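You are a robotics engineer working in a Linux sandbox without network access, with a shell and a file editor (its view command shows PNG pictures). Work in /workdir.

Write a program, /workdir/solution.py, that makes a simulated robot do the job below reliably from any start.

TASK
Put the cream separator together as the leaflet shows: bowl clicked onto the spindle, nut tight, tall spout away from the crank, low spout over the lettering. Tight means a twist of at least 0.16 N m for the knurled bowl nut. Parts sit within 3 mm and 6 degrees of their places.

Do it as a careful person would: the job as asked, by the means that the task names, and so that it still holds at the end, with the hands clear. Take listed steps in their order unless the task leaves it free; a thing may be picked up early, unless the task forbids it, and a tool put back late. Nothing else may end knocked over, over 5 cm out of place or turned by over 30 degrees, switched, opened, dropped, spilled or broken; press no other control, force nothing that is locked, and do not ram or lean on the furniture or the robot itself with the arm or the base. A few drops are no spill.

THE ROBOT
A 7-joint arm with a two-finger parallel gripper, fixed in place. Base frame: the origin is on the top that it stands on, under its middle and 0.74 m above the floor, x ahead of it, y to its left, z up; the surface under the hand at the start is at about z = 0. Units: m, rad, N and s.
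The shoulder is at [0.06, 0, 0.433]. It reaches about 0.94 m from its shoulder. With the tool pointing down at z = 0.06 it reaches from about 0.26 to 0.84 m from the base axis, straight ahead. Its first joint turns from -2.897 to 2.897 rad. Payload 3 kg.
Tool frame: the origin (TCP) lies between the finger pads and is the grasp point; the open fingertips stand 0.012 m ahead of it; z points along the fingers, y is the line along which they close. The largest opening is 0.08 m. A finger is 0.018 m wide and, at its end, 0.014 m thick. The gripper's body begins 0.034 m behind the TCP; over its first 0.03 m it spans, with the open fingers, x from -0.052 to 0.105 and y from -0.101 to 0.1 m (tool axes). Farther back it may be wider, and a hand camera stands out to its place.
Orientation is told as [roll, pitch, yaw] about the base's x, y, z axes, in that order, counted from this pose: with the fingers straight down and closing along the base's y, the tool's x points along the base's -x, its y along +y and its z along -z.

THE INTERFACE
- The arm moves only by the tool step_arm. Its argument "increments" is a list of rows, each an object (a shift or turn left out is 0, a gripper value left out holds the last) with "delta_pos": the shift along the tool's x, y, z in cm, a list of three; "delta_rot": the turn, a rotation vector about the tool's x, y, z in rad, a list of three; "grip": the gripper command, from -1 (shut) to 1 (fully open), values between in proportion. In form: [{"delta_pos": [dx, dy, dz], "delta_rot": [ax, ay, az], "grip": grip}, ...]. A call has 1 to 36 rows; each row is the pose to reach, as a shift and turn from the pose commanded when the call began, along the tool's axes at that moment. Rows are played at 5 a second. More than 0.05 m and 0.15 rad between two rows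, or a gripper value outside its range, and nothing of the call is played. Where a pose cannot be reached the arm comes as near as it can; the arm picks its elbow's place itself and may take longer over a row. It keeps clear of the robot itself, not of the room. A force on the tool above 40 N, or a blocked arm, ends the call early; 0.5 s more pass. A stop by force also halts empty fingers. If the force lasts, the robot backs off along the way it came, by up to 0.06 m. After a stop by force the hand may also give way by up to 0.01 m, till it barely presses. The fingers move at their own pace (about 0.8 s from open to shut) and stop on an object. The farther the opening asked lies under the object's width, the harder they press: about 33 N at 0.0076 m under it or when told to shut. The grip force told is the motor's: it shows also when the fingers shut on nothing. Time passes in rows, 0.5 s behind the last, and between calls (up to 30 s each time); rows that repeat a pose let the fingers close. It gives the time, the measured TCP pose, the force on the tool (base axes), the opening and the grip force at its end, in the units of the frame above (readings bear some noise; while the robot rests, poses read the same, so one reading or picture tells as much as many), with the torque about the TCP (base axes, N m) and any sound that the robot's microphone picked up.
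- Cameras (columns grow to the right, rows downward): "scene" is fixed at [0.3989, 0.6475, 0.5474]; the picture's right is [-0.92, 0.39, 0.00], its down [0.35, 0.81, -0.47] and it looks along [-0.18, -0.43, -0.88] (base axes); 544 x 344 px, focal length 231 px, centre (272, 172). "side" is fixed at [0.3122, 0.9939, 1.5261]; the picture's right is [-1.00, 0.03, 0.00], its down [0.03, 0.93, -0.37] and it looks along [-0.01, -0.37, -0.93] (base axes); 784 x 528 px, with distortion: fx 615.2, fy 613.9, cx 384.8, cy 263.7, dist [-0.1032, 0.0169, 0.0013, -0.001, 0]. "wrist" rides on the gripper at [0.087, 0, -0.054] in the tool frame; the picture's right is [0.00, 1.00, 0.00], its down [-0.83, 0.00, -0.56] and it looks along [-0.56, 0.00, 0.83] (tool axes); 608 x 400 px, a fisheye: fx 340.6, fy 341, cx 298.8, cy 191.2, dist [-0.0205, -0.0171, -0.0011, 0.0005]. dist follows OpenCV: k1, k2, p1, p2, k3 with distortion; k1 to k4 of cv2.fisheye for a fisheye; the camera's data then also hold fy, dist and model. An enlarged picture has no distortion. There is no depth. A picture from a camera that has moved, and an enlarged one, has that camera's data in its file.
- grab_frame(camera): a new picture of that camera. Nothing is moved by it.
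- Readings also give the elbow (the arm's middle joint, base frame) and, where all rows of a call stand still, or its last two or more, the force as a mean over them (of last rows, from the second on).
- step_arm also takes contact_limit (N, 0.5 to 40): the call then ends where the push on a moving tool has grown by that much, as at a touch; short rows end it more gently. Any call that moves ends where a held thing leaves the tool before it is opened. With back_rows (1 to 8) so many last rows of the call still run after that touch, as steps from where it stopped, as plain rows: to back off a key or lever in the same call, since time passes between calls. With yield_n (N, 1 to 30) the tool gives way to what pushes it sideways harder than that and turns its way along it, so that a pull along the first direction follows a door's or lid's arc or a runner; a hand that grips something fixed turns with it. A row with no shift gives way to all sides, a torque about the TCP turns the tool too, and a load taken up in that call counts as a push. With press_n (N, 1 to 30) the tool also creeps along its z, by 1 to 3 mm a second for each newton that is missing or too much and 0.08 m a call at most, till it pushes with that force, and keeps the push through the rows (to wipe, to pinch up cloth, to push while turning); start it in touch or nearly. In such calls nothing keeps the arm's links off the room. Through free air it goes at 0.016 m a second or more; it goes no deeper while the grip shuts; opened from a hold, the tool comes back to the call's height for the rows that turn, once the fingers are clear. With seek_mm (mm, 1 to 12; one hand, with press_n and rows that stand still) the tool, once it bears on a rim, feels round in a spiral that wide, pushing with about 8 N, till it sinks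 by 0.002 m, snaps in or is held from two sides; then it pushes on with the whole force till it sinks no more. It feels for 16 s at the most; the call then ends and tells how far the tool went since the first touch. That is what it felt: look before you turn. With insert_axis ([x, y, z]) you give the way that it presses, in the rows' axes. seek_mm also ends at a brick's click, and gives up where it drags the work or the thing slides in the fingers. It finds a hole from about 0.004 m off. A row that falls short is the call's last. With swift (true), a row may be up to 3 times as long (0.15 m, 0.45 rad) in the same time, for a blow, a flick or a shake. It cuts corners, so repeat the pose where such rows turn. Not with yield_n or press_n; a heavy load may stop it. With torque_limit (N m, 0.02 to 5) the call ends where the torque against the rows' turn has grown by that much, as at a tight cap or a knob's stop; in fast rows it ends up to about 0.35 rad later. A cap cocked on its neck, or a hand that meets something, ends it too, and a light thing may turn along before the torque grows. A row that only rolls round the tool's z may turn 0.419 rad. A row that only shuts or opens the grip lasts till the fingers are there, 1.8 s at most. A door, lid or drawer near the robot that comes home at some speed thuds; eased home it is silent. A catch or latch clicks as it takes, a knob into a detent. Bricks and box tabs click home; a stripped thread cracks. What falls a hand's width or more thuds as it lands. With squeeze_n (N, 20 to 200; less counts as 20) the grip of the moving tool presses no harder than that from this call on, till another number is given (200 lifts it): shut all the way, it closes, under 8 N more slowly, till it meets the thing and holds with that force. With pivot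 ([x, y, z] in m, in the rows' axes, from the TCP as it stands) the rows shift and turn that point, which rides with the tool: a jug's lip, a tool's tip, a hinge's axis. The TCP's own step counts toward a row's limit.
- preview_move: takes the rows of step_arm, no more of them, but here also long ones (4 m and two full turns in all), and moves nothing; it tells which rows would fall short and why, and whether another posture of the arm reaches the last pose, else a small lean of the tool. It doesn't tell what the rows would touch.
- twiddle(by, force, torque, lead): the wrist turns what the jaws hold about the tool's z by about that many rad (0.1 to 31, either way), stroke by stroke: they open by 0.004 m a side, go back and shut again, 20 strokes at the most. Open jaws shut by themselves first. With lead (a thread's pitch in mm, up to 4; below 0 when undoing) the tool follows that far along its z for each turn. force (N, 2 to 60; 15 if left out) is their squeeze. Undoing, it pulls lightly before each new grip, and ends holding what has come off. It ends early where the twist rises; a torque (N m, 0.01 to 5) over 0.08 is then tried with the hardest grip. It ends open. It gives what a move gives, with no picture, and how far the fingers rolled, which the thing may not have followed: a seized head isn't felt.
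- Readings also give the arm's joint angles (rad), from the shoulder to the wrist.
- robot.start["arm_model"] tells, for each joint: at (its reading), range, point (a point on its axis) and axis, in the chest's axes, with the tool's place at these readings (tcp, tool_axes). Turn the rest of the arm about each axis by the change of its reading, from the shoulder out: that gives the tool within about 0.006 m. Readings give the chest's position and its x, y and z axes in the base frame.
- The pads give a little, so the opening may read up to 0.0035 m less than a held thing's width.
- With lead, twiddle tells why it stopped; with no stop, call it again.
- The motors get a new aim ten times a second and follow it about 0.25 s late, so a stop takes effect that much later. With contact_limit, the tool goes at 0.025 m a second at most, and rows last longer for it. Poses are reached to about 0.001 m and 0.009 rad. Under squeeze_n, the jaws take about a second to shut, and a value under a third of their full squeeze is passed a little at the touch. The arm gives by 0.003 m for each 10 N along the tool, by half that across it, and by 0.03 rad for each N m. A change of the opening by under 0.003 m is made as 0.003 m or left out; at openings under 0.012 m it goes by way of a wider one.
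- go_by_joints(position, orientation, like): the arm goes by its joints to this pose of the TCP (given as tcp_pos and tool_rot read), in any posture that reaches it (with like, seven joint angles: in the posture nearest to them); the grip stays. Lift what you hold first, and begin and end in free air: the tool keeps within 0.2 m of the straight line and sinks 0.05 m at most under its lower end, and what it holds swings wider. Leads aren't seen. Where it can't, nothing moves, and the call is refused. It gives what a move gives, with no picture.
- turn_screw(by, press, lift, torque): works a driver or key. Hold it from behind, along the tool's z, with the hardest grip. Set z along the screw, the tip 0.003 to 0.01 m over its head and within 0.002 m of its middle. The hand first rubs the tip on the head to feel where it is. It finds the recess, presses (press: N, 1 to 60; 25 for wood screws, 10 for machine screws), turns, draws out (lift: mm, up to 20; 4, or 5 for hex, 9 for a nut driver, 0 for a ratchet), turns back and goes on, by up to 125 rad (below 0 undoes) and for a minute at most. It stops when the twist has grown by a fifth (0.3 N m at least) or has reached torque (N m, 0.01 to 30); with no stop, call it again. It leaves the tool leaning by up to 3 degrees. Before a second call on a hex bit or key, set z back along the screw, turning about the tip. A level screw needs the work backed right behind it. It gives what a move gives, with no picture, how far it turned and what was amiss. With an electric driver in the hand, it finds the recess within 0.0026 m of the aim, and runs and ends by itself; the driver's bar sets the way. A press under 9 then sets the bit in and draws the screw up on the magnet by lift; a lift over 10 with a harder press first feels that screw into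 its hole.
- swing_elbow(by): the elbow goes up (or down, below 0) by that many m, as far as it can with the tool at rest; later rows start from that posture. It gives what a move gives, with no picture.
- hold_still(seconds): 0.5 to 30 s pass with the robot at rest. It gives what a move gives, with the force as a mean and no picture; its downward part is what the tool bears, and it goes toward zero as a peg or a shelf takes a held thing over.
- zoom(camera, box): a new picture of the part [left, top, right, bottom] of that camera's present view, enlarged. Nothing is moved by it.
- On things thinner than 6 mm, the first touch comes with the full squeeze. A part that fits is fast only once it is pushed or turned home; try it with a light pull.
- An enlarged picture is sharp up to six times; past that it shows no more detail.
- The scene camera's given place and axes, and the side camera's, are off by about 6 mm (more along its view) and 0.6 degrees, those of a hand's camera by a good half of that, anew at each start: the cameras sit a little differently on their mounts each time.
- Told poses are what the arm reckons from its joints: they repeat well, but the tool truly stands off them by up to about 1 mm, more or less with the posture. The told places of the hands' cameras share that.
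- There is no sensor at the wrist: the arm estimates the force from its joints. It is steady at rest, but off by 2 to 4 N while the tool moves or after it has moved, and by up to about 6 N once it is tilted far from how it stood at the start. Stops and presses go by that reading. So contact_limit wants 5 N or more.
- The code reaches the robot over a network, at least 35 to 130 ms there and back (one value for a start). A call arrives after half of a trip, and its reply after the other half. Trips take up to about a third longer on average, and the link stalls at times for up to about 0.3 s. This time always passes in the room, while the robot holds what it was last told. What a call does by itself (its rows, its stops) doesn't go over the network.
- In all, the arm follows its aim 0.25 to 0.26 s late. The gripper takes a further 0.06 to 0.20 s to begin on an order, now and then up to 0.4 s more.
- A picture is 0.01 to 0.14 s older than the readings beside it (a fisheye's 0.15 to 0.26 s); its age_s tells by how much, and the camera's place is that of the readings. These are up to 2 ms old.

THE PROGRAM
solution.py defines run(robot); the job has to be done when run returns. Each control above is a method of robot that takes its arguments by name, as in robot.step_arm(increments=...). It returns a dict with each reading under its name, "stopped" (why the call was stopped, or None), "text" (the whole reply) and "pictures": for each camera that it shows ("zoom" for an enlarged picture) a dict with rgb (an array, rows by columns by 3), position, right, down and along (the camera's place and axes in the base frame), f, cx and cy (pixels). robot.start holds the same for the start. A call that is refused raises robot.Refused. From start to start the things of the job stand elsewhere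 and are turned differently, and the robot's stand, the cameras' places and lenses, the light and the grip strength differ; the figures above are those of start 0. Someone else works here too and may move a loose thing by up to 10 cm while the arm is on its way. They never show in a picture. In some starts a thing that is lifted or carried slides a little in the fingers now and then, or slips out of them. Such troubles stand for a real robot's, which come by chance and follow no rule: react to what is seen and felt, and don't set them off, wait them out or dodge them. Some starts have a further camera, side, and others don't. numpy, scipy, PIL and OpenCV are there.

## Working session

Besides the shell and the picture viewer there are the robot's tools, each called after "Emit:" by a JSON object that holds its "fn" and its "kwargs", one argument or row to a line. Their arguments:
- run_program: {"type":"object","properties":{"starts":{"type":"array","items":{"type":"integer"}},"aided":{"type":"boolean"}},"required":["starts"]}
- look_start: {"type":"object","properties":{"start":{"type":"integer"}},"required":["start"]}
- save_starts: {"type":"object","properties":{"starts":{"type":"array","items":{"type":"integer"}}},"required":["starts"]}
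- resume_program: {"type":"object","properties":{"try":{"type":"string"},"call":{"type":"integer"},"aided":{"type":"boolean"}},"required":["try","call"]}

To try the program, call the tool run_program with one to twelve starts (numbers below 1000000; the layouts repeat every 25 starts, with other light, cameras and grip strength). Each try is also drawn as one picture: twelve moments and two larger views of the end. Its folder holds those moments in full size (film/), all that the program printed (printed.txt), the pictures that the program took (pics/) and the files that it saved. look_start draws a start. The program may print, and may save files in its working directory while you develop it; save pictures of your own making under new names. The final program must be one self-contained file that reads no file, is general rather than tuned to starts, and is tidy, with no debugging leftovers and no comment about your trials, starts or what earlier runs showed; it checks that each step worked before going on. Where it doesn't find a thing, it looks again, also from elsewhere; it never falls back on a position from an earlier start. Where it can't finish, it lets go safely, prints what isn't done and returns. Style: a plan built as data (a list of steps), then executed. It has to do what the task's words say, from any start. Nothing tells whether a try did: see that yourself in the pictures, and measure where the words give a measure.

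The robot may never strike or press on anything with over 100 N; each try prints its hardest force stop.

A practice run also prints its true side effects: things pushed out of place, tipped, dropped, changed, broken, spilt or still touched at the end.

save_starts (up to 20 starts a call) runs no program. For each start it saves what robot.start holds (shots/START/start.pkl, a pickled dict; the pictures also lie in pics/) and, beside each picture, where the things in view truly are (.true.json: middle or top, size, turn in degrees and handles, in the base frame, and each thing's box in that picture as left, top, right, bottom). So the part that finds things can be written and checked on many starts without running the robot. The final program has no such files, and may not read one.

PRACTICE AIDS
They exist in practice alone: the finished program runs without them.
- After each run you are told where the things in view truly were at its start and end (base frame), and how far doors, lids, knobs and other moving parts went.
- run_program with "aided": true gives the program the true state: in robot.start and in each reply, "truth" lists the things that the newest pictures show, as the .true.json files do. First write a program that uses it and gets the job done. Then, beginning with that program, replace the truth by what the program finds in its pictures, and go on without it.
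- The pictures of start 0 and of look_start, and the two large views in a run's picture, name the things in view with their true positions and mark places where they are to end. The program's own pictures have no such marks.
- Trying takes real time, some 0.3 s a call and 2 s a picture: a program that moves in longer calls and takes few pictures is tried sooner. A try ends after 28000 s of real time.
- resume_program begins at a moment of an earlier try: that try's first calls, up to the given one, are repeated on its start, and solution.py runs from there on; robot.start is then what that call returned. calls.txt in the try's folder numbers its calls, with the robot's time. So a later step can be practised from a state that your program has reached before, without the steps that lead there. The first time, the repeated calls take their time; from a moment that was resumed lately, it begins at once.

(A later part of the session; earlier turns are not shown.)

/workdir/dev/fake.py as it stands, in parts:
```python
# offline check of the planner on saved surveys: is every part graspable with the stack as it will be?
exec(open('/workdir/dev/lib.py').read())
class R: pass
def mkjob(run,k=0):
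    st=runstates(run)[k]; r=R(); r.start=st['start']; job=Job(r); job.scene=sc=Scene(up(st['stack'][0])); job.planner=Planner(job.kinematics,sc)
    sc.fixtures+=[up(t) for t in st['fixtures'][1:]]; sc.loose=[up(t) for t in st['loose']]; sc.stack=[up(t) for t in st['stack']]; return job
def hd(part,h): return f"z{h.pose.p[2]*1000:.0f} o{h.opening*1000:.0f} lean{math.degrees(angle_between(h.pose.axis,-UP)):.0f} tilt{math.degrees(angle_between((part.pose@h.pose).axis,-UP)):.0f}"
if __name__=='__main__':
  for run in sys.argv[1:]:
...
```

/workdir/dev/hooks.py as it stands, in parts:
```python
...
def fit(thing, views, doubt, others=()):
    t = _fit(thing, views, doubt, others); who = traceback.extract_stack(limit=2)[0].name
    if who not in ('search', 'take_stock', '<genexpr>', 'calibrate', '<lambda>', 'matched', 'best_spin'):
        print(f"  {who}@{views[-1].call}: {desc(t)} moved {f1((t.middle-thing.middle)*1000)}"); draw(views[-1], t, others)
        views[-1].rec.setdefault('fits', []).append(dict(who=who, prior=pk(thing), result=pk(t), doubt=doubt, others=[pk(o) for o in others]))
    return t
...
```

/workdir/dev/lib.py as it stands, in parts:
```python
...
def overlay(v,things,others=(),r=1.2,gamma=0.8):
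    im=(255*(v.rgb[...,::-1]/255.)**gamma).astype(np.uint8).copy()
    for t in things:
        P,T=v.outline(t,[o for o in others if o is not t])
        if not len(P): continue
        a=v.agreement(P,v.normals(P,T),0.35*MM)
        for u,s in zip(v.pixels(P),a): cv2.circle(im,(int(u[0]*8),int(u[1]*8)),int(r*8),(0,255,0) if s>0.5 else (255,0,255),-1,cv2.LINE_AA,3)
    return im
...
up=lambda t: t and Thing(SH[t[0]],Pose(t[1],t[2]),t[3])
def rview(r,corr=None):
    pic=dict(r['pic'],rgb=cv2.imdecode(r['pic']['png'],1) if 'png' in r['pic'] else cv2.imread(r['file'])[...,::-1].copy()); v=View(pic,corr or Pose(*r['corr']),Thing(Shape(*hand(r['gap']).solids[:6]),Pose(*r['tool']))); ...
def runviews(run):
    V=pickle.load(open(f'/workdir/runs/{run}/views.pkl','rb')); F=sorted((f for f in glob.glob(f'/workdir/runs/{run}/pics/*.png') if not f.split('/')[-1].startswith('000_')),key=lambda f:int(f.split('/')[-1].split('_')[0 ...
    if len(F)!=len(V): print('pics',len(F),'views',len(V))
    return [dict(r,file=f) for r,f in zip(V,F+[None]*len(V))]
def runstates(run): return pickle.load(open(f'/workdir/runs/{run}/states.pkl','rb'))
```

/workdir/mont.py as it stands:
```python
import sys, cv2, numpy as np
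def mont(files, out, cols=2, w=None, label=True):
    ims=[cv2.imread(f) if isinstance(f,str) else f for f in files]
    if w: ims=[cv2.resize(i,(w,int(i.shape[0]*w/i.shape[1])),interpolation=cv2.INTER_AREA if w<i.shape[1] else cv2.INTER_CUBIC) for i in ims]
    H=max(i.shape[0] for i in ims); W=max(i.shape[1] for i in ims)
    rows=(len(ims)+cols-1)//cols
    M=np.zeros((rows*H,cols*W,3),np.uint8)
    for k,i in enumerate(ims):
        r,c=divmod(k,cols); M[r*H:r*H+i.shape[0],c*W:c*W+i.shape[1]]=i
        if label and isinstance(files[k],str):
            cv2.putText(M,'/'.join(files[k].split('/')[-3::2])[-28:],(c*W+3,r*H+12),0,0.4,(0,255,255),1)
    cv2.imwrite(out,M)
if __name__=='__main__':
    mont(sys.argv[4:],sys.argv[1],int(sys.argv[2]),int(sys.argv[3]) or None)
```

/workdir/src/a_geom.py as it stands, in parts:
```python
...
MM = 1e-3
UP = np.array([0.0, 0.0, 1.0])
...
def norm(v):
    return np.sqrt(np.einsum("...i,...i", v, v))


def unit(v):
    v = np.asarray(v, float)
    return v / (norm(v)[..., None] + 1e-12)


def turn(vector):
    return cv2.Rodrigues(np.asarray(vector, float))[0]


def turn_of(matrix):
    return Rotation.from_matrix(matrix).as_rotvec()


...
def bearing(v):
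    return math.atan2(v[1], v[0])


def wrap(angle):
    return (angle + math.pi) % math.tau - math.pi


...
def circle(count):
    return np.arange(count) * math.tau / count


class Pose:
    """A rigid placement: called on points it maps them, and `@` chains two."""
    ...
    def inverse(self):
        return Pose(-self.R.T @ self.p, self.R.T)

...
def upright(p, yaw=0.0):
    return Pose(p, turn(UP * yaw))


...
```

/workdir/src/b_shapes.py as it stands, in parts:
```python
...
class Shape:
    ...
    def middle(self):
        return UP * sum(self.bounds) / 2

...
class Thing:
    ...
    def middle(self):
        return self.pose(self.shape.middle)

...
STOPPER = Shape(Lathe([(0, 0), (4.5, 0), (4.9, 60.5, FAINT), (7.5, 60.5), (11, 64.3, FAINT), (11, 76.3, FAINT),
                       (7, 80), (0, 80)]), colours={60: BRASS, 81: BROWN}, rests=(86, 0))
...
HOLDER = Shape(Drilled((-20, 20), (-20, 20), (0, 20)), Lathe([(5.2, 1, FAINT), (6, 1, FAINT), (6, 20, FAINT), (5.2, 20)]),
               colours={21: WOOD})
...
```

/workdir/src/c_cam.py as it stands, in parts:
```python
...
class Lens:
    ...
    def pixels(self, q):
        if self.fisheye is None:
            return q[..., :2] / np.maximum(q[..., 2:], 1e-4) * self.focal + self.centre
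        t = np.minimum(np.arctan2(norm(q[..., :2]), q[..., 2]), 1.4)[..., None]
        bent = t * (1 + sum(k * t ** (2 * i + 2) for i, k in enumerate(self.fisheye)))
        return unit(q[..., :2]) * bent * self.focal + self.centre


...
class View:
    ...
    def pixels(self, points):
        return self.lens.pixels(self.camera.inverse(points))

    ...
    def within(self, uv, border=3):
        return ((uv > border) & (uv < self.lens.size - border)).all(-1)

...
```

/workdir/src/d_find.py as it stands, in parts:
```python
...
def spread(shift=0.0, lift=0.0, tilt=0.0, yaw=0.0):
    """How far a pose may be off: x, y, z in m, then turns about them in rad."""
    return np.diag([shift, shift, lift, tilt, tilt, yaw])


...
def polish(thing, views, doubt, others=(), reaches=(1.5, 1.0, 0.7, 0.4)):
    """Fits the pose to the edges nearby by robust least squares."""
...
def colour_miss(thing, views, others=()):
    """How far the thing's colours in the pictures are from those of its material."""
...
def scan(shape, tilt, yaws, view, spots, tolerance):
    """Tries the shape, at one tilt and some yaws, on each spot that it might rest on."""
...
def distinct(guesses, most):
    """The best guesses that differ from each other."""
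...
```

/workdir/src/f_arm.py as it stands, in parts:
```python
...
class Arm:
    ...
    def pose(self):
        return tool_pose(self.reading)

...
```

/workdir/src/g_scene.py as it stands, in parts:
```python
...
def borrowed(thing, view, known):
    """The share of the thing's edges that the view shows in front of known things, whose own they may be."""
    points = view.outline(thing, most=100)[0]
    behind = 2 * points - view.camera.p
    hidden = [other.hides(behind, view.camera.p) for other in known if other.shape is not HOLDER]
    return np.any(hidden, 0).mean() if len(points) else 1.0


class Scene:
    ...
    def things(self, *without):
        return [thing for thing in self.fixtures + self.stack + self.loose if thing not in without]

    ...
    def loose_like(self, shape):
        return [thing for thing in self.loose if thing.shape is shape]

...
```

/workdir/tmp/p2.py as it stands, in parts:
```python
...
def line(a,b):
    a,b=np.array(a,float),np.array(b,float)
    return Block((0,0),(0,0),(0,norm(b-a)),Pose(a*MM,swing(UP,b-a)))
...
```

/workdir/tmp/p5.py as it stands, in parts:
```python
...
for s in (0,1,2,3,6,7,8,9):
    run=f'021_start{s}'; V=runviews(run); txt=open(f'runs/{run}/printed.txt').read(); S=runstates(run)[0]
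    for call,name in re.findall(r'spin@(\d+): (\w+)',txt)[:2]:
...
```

```bash
cd /workdir && mkdir -p tmp && cat > tmp/s1.py <<'EOF'
exec(open('/workdir/dev/fake.py').read().split("if __name__")[0])
ims=[]
for s,c in ((1,[-0.013,0.319,0.018]),(3,[0.286,0.274,0.04]),(6,[0.218,0.355,0.009]),(7,[0.056,0.353,0.009]),(8,[-0.12,0.336,0.009]),(9,[0.243,0.309,0.013])):
    run=f'021_start{s}'; job=mkjob(run); V=runviews(run); c=np.array(c); calls=runstates(run)[0]['calls']
    n=0
    for r in V:
        if r['call']>calls or r['file'] is None: continue
        v=rview(r); uv=v.pixels(c)
        if not v.within(uv,20) or r['call']<19: continue
        im=overlay(v,job.scene.loose_like(STOPPER)+job.scene.loose_like(HOLDER)+job.scene.fixtures[1:],r=0.6)
        M=np.float32([[2.2,0,200-2.2*uv[0]],[0,2.2,200-2.2*uv[1]]])
        im=cv2.warpAffine(im,M,(400,400),flags=cv2.INTER_CUBIC); cv2.putText(im,f"s{s} call {r['call']}",(4,20),0,0.7,(0,255,255),2)
        ims.append(im); n+=1
        if n==3: break
    while n<3: ims.append(np.zeros((400,400,3),np.uint8)); n+=1
rows=[np.hstack(ims[i:i+6]) for i in range(0,18,6)]
cv2.imwrite('tmp/a.jpg',cv2.resize(np.vstack(rows),None,fx=0.8,fy=0.8))
EOF
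python3 tmp/s1.py
```

```text
(no output)
```

View /workdir/tmp/a.jpg

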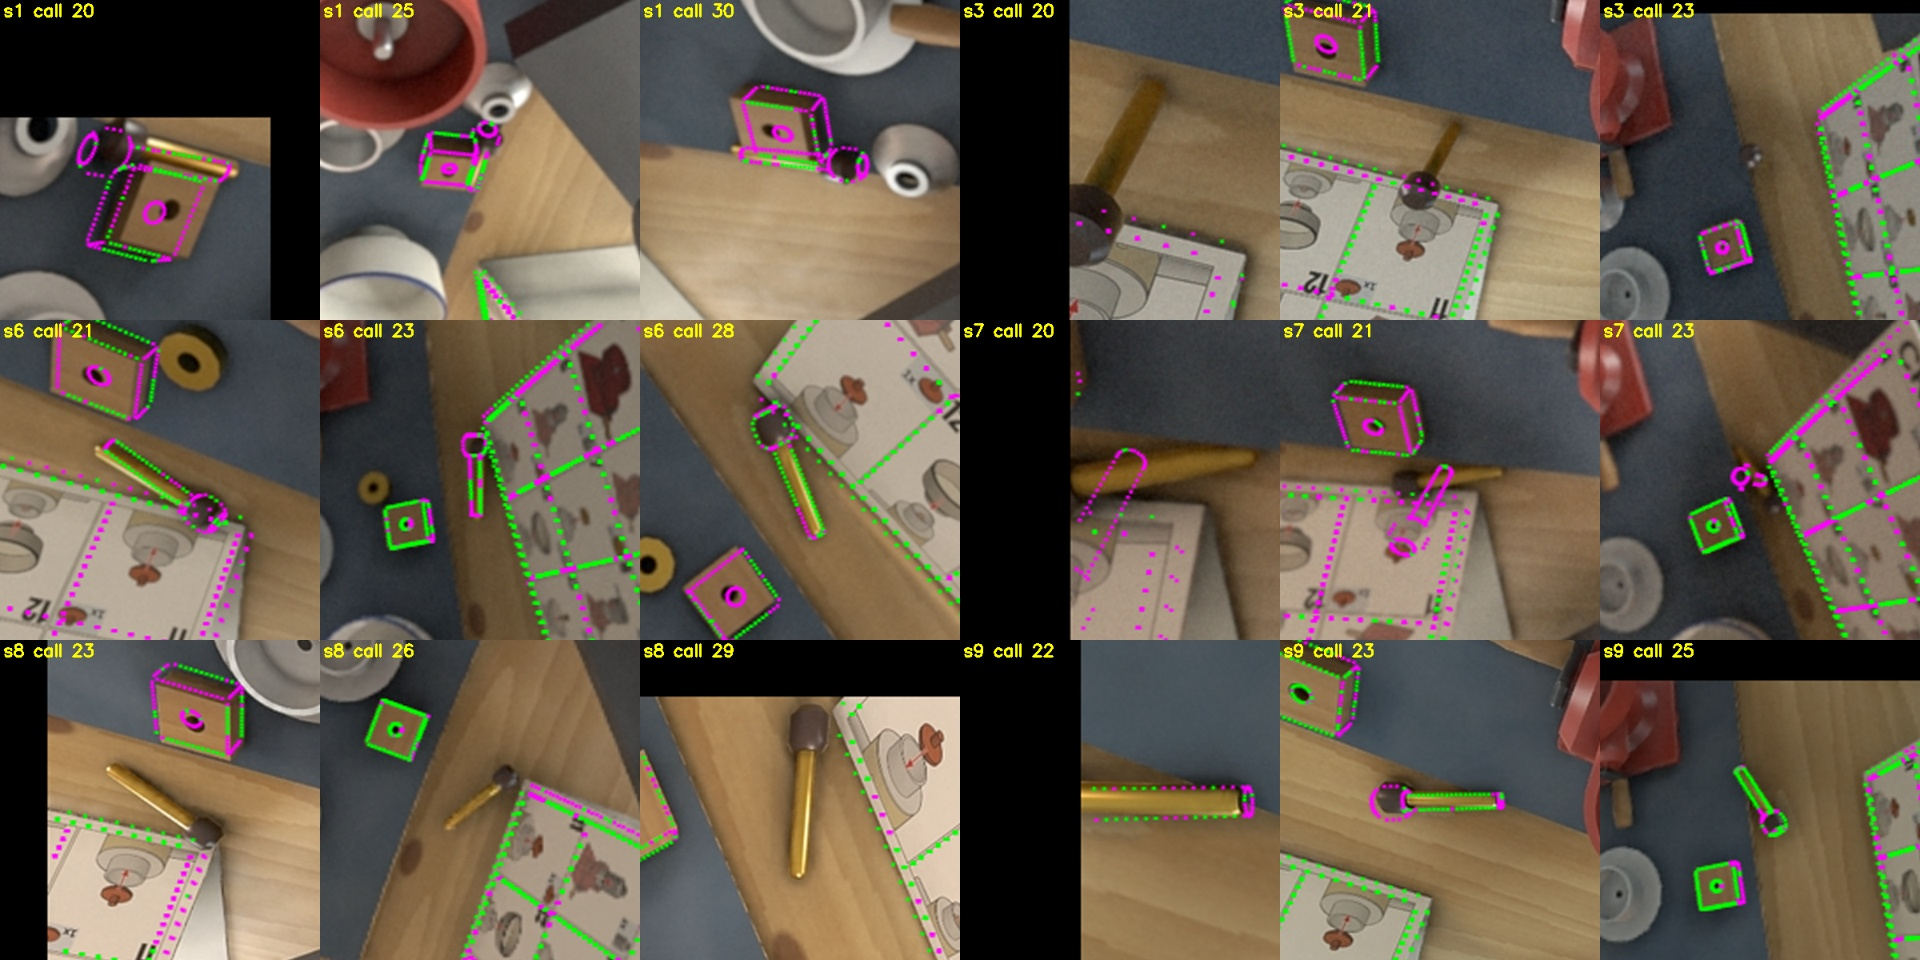

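```bash
cd /workdir && cat > tmp/s2.py <<'EOF'
exec(open('/workdir/dev/fake.py').read().split("if __name__")[0])
for s,c in ((1,[-0.013,0.319,0.018]),(3,[0.286,0.274,0.04]),(6,[0.218,0.355,0.009]),(7,[0.056,0.353,0.009]),(8,[-0.12,0.336,0.009]),(9,[0.243,0.309,0.013])):
    run=f'021_start{s}'; job=mkjob(run); V=runviews(run); c=np.array(c); calls=runstates(run)[0]['calls']
    sc=job.scene; sc.loose=[t for t in sc.loose if t.shape is not STOPPER]
    rs=[r for r in V if 19<r['call']<=calls and r['pic'].get('model')!='fisheye'][-5:]
    views=[rview(r) for r in rs]; print(s,[r['call'] for r in rs])
    spots=sc.spots(sc.mat.pose([0,0.04,0]),0.62,0.28); known=sc.stack+sc.loose
    t0=time.time()
    for tilt in STOPPER.rests:
        yaws = circle(30) if tilt % math.pi else [0]
        seen_in = {guess: view for view in views for guess in scan(STOPPER, tilt, yaws, view, spots, 2 * MM)}
        for guess in distinct(seen_in, 5):
            view=[seen_in[guess]]; t=fit(guess, view, spread(0.003, 0.003, 0.12, 0.2), known)
            print(f"   tilt{math.degrees(tilt):.0f} guess {guess.score:.2f} d {norm(guess.middle-c)*1000:.0f} call {view[0].rec['call']} fit {t.score:.2f} d {norm(t.middle-c)*1000:.0f} tilt {math.degrees(t.pose.tilt):.0f} col {colour_miss(t,view,known):.2f} bor {borrowed(t,*view,known):.2f}")
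    print(time.time()-t0)
EOF
python3 tmp/s2.py
```

```text
1 [40, 45, 47, 49, 51]
   tilt86 guess 0.50 d 2 call 40 fit 0.48 d 2 tilt 88 col 0.22 bor 0.00
   tilt86 guess 0.41 d 546 call 49 fit 0.19 d 544 tilt 91 col 0.87 bor 0.60
   tilt86 guess 0.40 d 625 call 47 fit 0.30 d 626 tilt 86 col 0.44 bor 0.35
   tilt86 guess 0.40 d 378 call 47 fit 0.36 d 382 tilt 75 col 0.92 bor 0.57
   tilt86 guess 0.40 d 637 call 51 fit 0.23 d 636 tilt 80 col 0.43 bor 0.00
   tilt0 guess 0.72 d 241 call 40 fit 0.00 d 241 tilt 0 col 0.00 bor 1.00
   tilt0 guess 0.63 d 518 call 49 fit 0.27 d 518 tilt 8 col 0.19 bor 0.00
   tilt0 guess 0.62 d 504 call 49 fit 0.52 d 505 tilt 3 col 0.14 bor 0.80
   tilt0 guess 0.59 d 663 call 47 fit 0.42 d 663 tilt 1 col 0.28 bor 0.85
   tilt0 guess 0.59 d 413 call 45 fit 0.56 d 408 tilt 8 col 0.13 bor 0.88
14.740683317184448
3 [30, 32, 37, 39, 41]
   tilt86 guess 0.40 d 471 call 32 fit 0.36 d 471 tilt 88 col 0.97 bor 0.40
   tilt86 guess 0.40 d 340 call 30 fit 0.37 d 327 tilt 72 col 0.00 bor 0.93
   tilt86 guess 0.40 d 388 call 30 fit 0.43 d 389 tilt 88 col 0.47 bor 0.47
   tilt86 guess 0.40 d 475 call 39 fit 0.04 d 471 tilt 86 col 0.91 bor 0.78
   tilt86 guess 0.40 d 486 call 39 fit 0.25 d 486 tilt 84 col 0.86 bor 0.37
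   tilt0 guess 0.78 d 209 call 30 fit 0.00 d 209 tilt 0 col 0.00 bor 1.00
   tilt0 guess 0.64 d 507 call 41 fit 0.22 d 507 tilt 11 col 0.16 bor 0.02
   tilt0 guess 0.62 d 480 call 41 fit 0.25 d 477 tilt 3 col 0.15 bor 0.00
   tilt0 guess 0.60 d 151 call 30 fit 0.36 d 151 tilt 1 col 0.07 bor 0.82
   tilt0 guess 0.60 d 487 call 41 fit 0.29 d 491 tilt 10 col 0.17 bor 0.00
15.292515277862549
6 [30, 32, 37, 39, 41]
   tilt86 guess 0.51 d 4 call 30 fit 0.48 d 5 tilt 70 col 0.21 bor 0.00
   tilt86 guess 0.43 d 16 call 30 fit 0.35 d 16 tilt 99 col 0.29 bor 0.00
   tilt86 guess 0.42 d 7 call 30 fit 0.50 d 6 tilt 70 col 0.18 bor 0.00
   tilt86 guess 0.40 d 522 call 30 fit 0.35 d 526 tilt 82 col 0.91 bor 0.92
   tilt86 guess 0.40 d 544 call 39 fit 0.26 d 542 tilt 79 col 0.74 bor 0.61
   tilt0 guess 0.59 d 491 call 41 fit 0.17 d 491 tilt 1 col 0.26 bor 0.00
   tilt0 guess 0.59 d 249 call 30 fit 0.00 d 249 tilt 0 col 0.00 bor 1.00
   tilt0 guess 0.56 d 338 call 32 fit 0.36 d 338 tilt 15 col 0.15 bor 1.00
   tilt0 guess 0.53 d 498 call 41 fit 0.19 d 498 tilt 1 col 0.29 bor 0.00
   tilt0 guess 0.53 d 298 call 30 fit 0.61 d 299 tilt 4 col 0.15 bor 0.76
14.316422939300537
7 [30, 32, 37, 39, 41]
   tilt86 guess 0.51 d 5 call 30 fit 0.50 d 10 tilt 85 col 0.10 bor 0.00
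   tilt86 guess 0.40 d 25 call 30 fit 0.36 d 23 tilt 99 col 0.09 bor 0.00
   tilt86 guess 0.40 d 556 call 39 fit 0.31 d 558 tilt 91 col 0.42 bor 0.00
   tilt86 guess 0.40 d 348 call 37 fit 0.23 d 356 tilt 85 col 0.87 bor 0.66
   tilt86 guess 0.40 d 468 call 32 fit 0.17 d 468 tilt 92 col 0.43 bor 0.00
   tilt0 guess 0.65 d 498 call 39 fit 0.50 d 499 tilt 4 col 0.11 bor 0.78
   tilt0 guess 0.64 d 393 call 39 fit 0.07 d 389 tilt 4 col 0.10 bor 1.00
   tilt0 guess 0.60 d 537 call 41 fit 0.21 d 534 tilt 5 col 0.17 bor 0.00
   tilt0 guess 0.57 d 237 call 30 fit 0.00 d 237 tilt 0 col 0.00 bor 1.00
   tilt0 guess 0.54 d 31 call 30 fit 0.52 d 31 tilt 3 col 0.09 bor 0.00
13.747501611709595
8 [33, 38, 40, 42, 44]
   tilt86 guess 0.63 d 4 call 33 fit 0.44 d 5 tilt 84 col 0.18 bor 0.18
   tilt86 guess 0.40 d 280 call 38 fit 0.14 d 280 tilt 86 col 0.13 bor 1.00
   tilt86 guess 0.40 d 588 call 33 fit 0.29 d 581 tilt 83 col 0.55 bor 0.81
   tilt86 guess 0.40 d 654 call 42 fit 0.35 d 653 tilt 116 col 0.22 bor 0.68
   tilt86 guess 0.40 d 657 call 38 fit 0.32 d 662 tilt 77 col 0.52 bor 0.81
   tilt0 guess 0.72 d 430 call 38 fit 0.42 d 431 tilt 4 col 0.15 bor 0.19
   tilt0 guess 0.61 d 570 call 42 fit 0.50 d 570 tilt 2 col 0.13 bor 0.81
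   tilt0 guess 0.59 d 632 call 44 fit 0.31 d 628 tilt 7 col 0.23 bor 0.00
   tilt0 guess 0.58 d 640 call 44 fit 0.19 d 640 tilt 1 col 0.19 bor 0.04
   tilt0 guess 0.58 d 305 call 33 fit 0.00 d 305 tilt 0 col 0.00 bor 1.00
14.244609832763672
9 [32, 34, 39, 41, 43]
   tilt86 guess 0.60 d 5 call 32 fit 0.53 d 12 tilt 96 col 0.08 bor 0.00
   tilt86 guess 0.40 d 308 call 32 fit 0.40 d 308 tilt 77 col 0.00 bor 1.00
   tilt86 guess 0.40 d 440 call 39 fit 0.43 d 438 tilt 84 col 0.47 bor 0.00
   tilt86 guess 0.40 d 230 call 34 fit 0.34 d 229 tilt 92 col 0.81 bor 0.83
   tilt86 guess 0.40 d 403 call 34 fit 0.32 d 403 tilt 78 col 0.83 bor 0.37
   tilt0 guess 0.61 d 373 call 41 fit 0.16 d 377 tilt 3 col 0.32 bor 0.27
   tilt0 guess 0.58 d 149 call 32 fit 0.36 d 155 tilt 10 col 0.12 bor 0.00
   tilt0 guess 0.57 d 200 call 32 fit 0.00 d 200 tilt 0 col 0.00 bor 1.00
   tilt0 guess 0.51 d 167 call 32 fit 0.34 d 168 tilt 1 col 0.12 bor 0.00
   tilt0 guess 0.51 d 454 call 41 fit 0.60 d 455 tilt 1 col 0.20 bor 0.88
13.94955825805664
```

```bash
cd /workdir && ls runs/*/o*STOPPER* | tail -30; python3 mont.py tmp/a.jpg 4 450 $(ls runs/021_start2/o*STOPPER* | head -4) $(ls runs/016_start4/o*STOPPER* | head -4)
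```

```text
runs/013_start4/o299_STOPPER.jpg
runs/016_start4/o240_STOPPER.jpg
runs/016_start4/o349_STOPPER.jpg
runs/016_start4/o354_STOPPER.jpg
runs/016_start4/o357_STOPPER.jpg
runs/016_start4/o363_STOPPER.jpg
runs/016_start5/o359_STOPPER.jpg
runs/016_start5/o477_STOPPER.jpg
runs/016_start5/o482_STOPPER.jpg
runs/016_start5/o485_STOPPER.jpg
runs/016_start5/o491_STOPPER.jpg
runs/021_start2/o334_STOPPER.jpg
runs/021_start2/o392_STOPPER.jpg
runs/021_start2/o396_STOPPER.jpg
runs/021_start2/o400_STOPPER.jpg
runs/021_start2/o404_STOPPER.jpg
runs/021_start2/o408_STOPPER.jpg
runs/021_start2/o412_STOPPER.jpg
runs/021_start2/o416_STOPPER.jpg
runs/021_start2/o420_STOPPER.jpg
runs/021_start2/o424_STOPPER.jpg
runs/021_start2/o428_STOPPER.jpg
runs/021_start2/o432_STOPPER.jpg
runs/021_start2/o436_STOPPER.jpg
```

View /workdir/tmp/a.jpg

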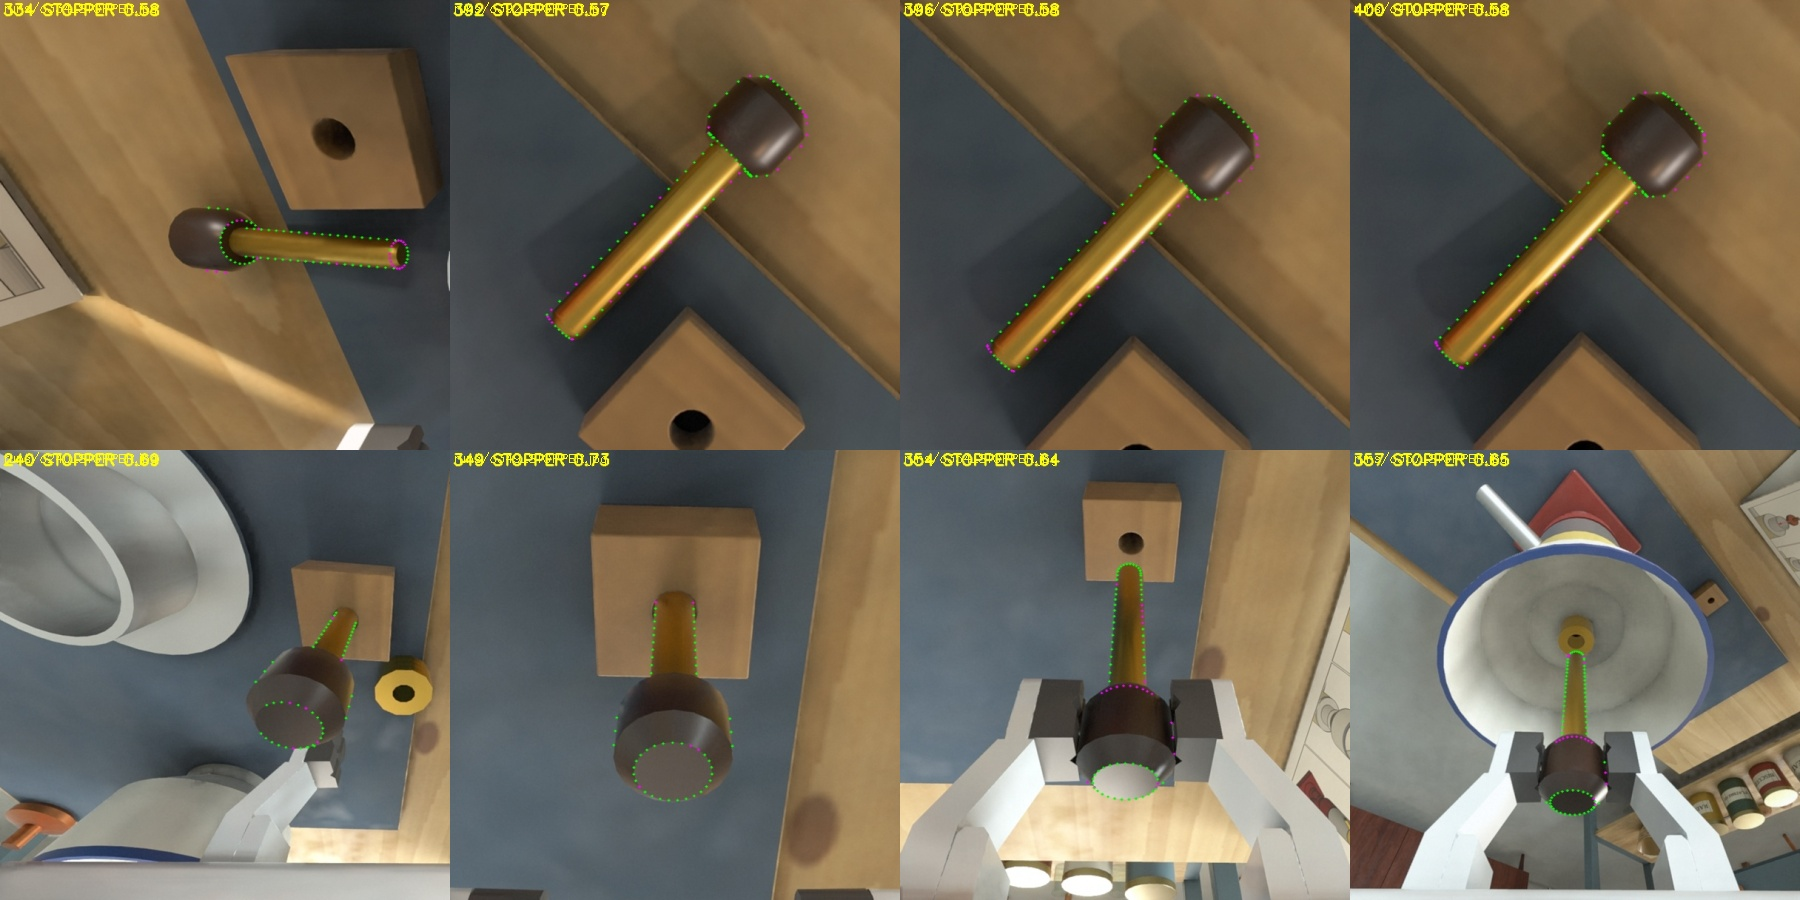

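```bash
cd /workdir && cat > tmp/s3.py <<'EOF'
exec(open('/workdir/dev/lib.py').read())
V=runviews('021_start2'); r=[r for r in V if r['call']==392][0]; v=rview(r); t=up(r['fits'][0]['result'])
tr=[x for x in r['truth'] if 'stopper' in x['name']][0]; print(tr, t.middle, math.degrees(t.pose.tilt))
# true pose: centre & tilt from truth, heading from the fit
ax=t.pose.axis; tilt=math.radians(tr['tilt']); R=turn(UP*bearing(ax))@turn([0,tilt,0]); 
c=t.middle+(t.middle-v.camera.p)/(t.middle-v.camera.p)[2]*(tr['centre'][2]-t.middle[2])
P=Pose(c-R[:,2]*0.04,R)
side=unit(np.cross(P.axis,v.camera.p-c))
zs=np.arange(-6,86,1/14); rs=np.arange(-16,16,1/14)
pts=P.p+zs[None,:,None]*MM*P.axis+rs[:,None,None]*MM*side
uv=np.float32(v.pixels(pts)); im=cv2.remap(v.rgb[...,::-1],uv[...,0],uv[...,1],cv2.INTER_CUBIC); im=(255*(im/255.)**0.6).astype(np.uint8)
for z in range(0,85,5): x=int((z+6)*14); cv2.line(im,(x,0),(x,len(im)),(255,255,0) if z%10==0 else (120,120,0),1); cv2.putText(im,str(z),(x+2,14),0,0.5,(0,255,255),1)
for q in range(-15,16,5): y=int((q+16)*14); cv2.line(im,(0,y),(im.shape[1],y),(255,255,0),1)
cv2.imwrite('tmp/a.jpg',im)
EOF
python3 tmp/s3.py
```

```text
{'name': 'tank stopper', 'centre': [0.077, 0.361, 0.016], 'size': [0.022, 0.022, 0.08], 'yaw': -48.0, 'tilt': 98, 'foot_top_z': [-0.003, 0.034]} [0.076 0.361 0.014] 95.11787947299288
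```

View /workdir/tmp/a.jpg

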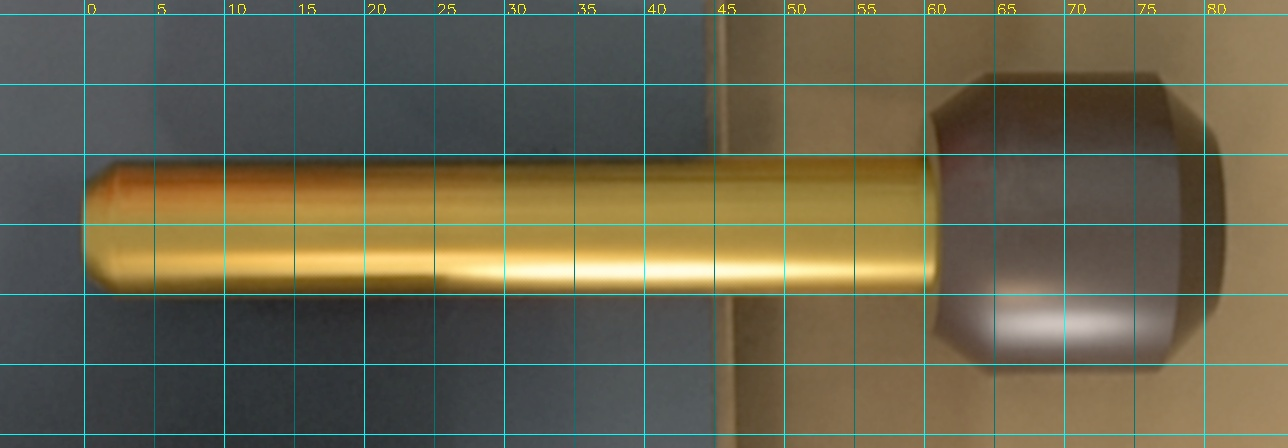

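```bash
cd /workdir && cat > tmp/s4.py <<'EOF'
exec(open('/workdir/dev/fake.py').read().split("if __name__")[0])
ims=[]
for s in (0,1,2,3,6,7,8,9):
    run=f'021_start{s}'; job=mkjob(run); V=runviews(run); calls=runstates(run)[0]['calls']; F=job.scene.mat.pose
    rs=[r for r in V if 17<r['call']<=calls]; i=[k for k,r in enumerate(rs) if r['pic'].get('model')=='fisheye'][-1]
    views=[rview(r) for r in rs[i:i+3]]; L=job.scene.fixtures[1]
    J=fit(L,views,spread(0.006,0.005,0.015,0.03)); 
    H=job.scene.loose_like(HOLDER)[0]; hv=[rview(r) for r in rs[i:]]; H2=fit(H,hv,spread(0.003,0.004,0,0.05),job.scene.things(H))
    print(s,'leaflet',F.inverse(L.pose.p)*1000,round(L.score,2),'joint',F.inverse(J.pose.p)*1000,f'{math.degrees(J.pose.tilt):.1f} {math.degrees(wrap(J.pose.yaw-F.yaw)):.1f}',round(J.score,2),'holder',F.inverse(H.pose.p)*1000,F.inverse(H2.pose.p)*1000,round(H2.score,2))
    ims.append(cv2.resize(overlay(views[0],[J],r=0.7),(608,400)))
cv2.imwrite('tmp/a.jpg',np.vstack([np.hstack(ims[0:3]),np.hstack(ims[3:6]),np.hstack(ims[5:8])]))
EOF
python3 tmp/s4.py
```

```text
0 leaflet [348.718 235.155  -4.537] 0.69 joint [346.292 236.329  -1.027] 2.2 5.5 0.74 holder [208.386  90.234   0.   ] [209.138  90.256   1.106] 0.76
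1 leaflet [566.237 222.71    8.229] 0.39 joint [577.519 228.413   1.842] 1.7 18.8 0.54 holder [206.566  90.208   0.   ] [209.569  90.129   1.175] 0.71
2 leaflet [354.345 209.223  -5.482] 0.63 joint [351.45  209.897  -1.478] 1.9 -4.4 0.7 holder [208.343  90.11    0.   ] [209.313  90.052   1.692] 0.71
3 leaflet [319.158 193.364  -2.744] 0.59 joint [318.942 194.44   -2.112] 1.6 -4.1 0.68 holder [213.18   86.326   0.   ] [209.8    89.629  -1.459] 0.65
6 leaflet [320.498 204.54   -6.263] 0.57 joint [321.016 205.821   5.072] 1.6 8.6 0.61 holder [207.996  90.82    0.   ] [209.521  88.566  -3.351] 0.61
7 leaflet [370.755 171.516  -0.474] 0.47 joint [368.473 171.063  -1.061] 1.3 3.1 0.58 holder [207.106  90.082   0.   ] [208.291  89.93   -2.531] 0.73
8 leaflet [421.422 225.052  -2.403] 0.71 joint [418.89 225.81  -0.5 ] 1.8 3.2 0.72 holder [208.97   92.222   0.   ] [208.5    92.073   0.712] 0.76
9 leaflet [328.947 253.778  -3.66 ] 0.68 joint [328.674 253.061  -0.539] 0.6 1.2 0.67 holder [208.317  92.042   0.   ] [208.374  90.431   1.954] 0.64
```

View /workdir/tmp/a.jpg

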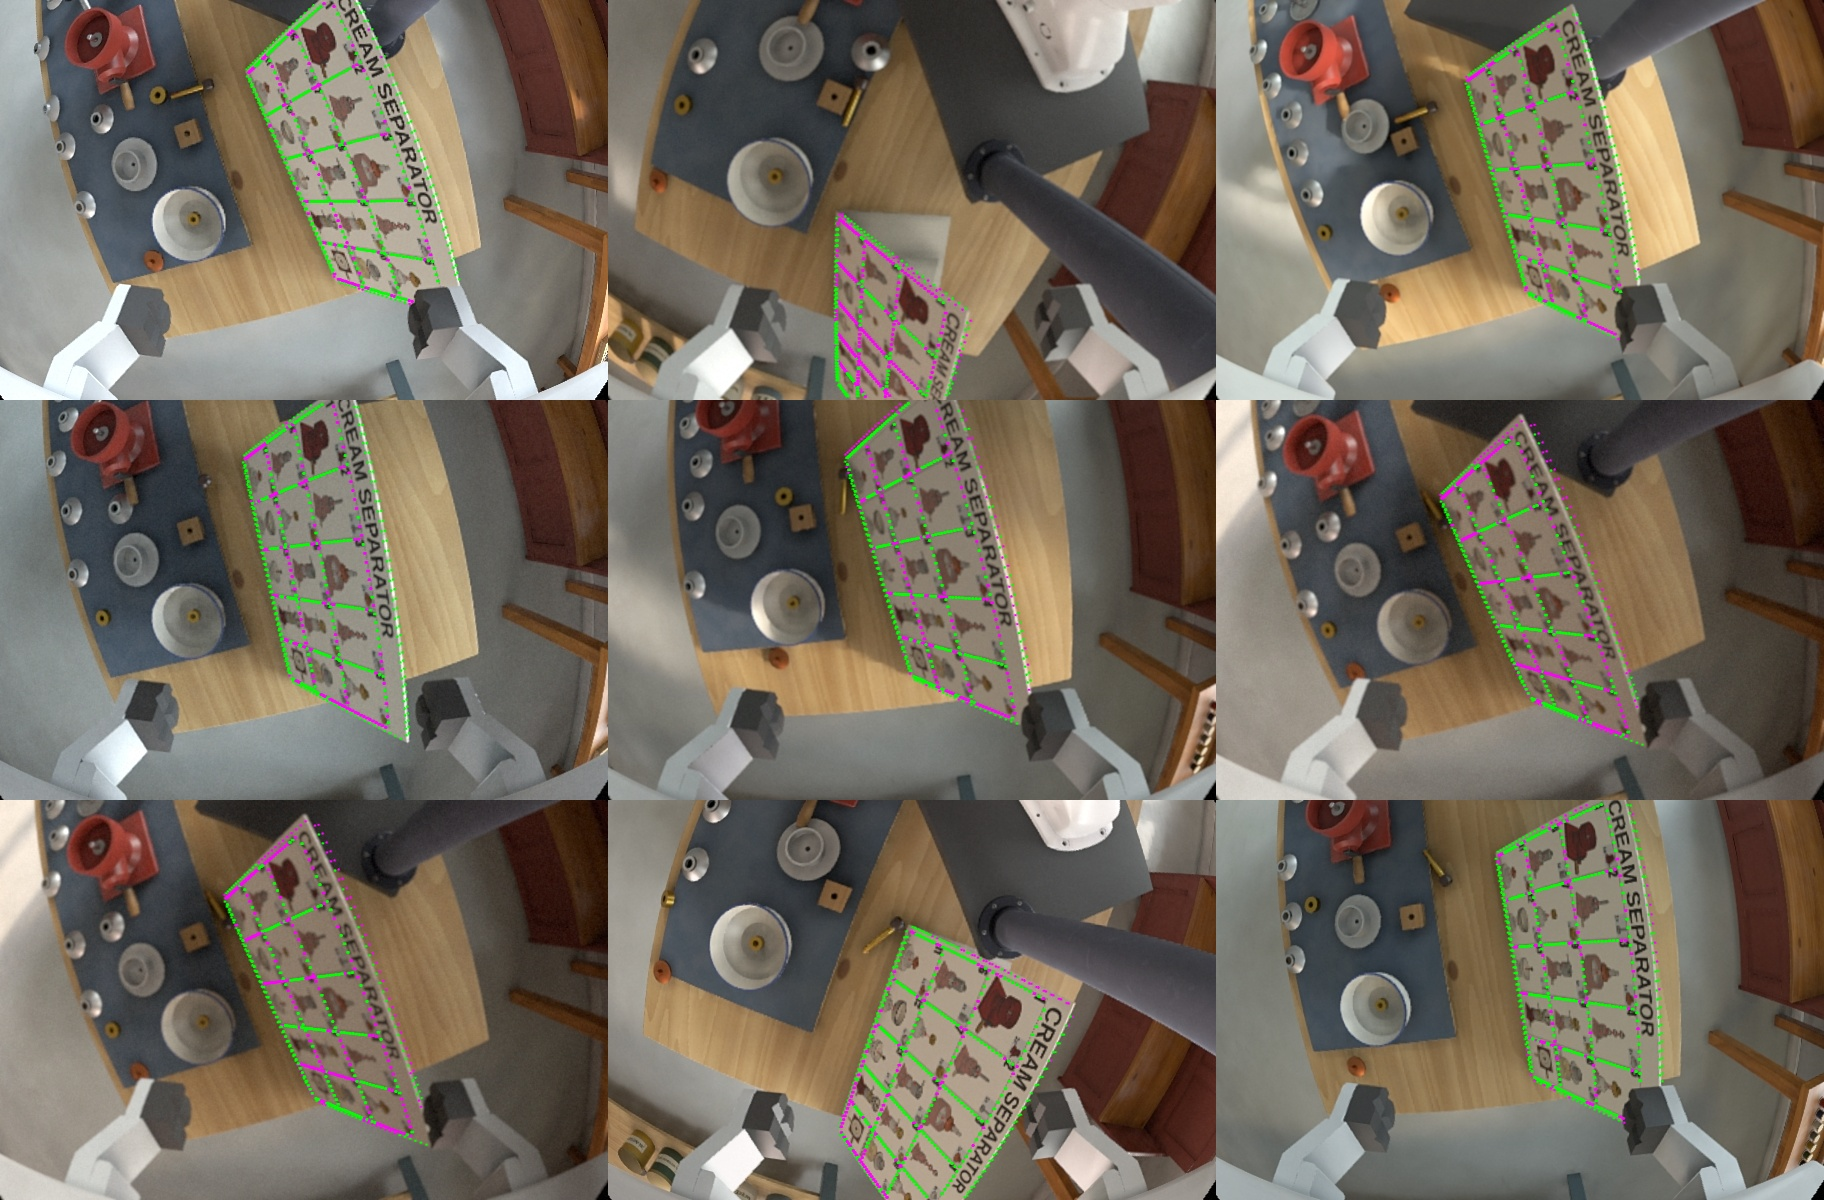

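```bash
cd /workdir && cat > tmp/s5.py <<'EOF'
exec(open('/workdir/dev/fake.py').read().split("if __name__")[0])
for s in (0,1,2,3,6,7,8,9):
    run=f'021_start{s}'; job=mkjob(run); V=runviews(run); calls=runstates(run)[0]['calls']; F=job.scene.mat.pose
    rs=[r for r in V if 17<r['call']<=calls]; i=[k for k,r in enumerate(rs) if r['pic'].get('model')=='fisheye'][-1]
    views=[rview(r) for r in rs[i:i+3]]; L=job.scene.fixtures[1]
    J=fit(L,views,spread(0.006,0.005,0.015,0.03)); J=polish(J,views,spread(0.006,0.005,0.015,0.03),reaches=(4,3,2,1.5,1))
    R=upright([0,0,0],J.pose.yaw).R.T@J.pose.R
    print(s,F.inverse(J.pose.p)*1000,np.degrees(turn_of(R)),round(J.score,2))
EOF
python3 tmp/s5.py
```

```text
0 [346.568 236.29   -1.211] [ 2.108  0.465 -0.009] 0.74Traceback (most recent call last):
  File "/workdir/tmp/s5.py", line 3, in <module>
    run=f'021_start{s}'; job=mkjob(run); V=runviews(run); calls=runstates(run)[0]['calls']; F=job.scene.mat.pose
                             ~~~~~^^^^^
  File "<string>", line 5, in mkjob
TypeError: 'numpy.ndarray' object is not callable
```

```bash
cd /workdir && sed -i 's/class R: pass/class Rob: pass/; s/r=R(); r.start/r=Rob(); r.start/' dev/fake.py && python3 tmp/s5.py
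```

```text
0 [346.568 236.29   -1.211] [ 2.108  0.465 -0.009] 0.74
1 [576.731 228.092   1.244] [ 1.799  0.439 -0.007] 0.54
2 [351.412 209.753  -1.287] [ 1.763  0.552 -0.008] 0.69
3 [318.975 194.413  -2.086] [ 1.542  0.344 -0.005] 0.68
6 [321.1   205.753   6.529] [ 1.583  0.38  -0.005] 0.6
7 [368.58  170.903  -0.484] [ 0.501  1.066 -0.005] 0.58
8 [418.86  225.865  -0.612] [ 1.619  0.819 -0.012] 0.72
9 [328.62  253.265  -0.669] [ 0.658 -0.112  0.001] 0.67
```

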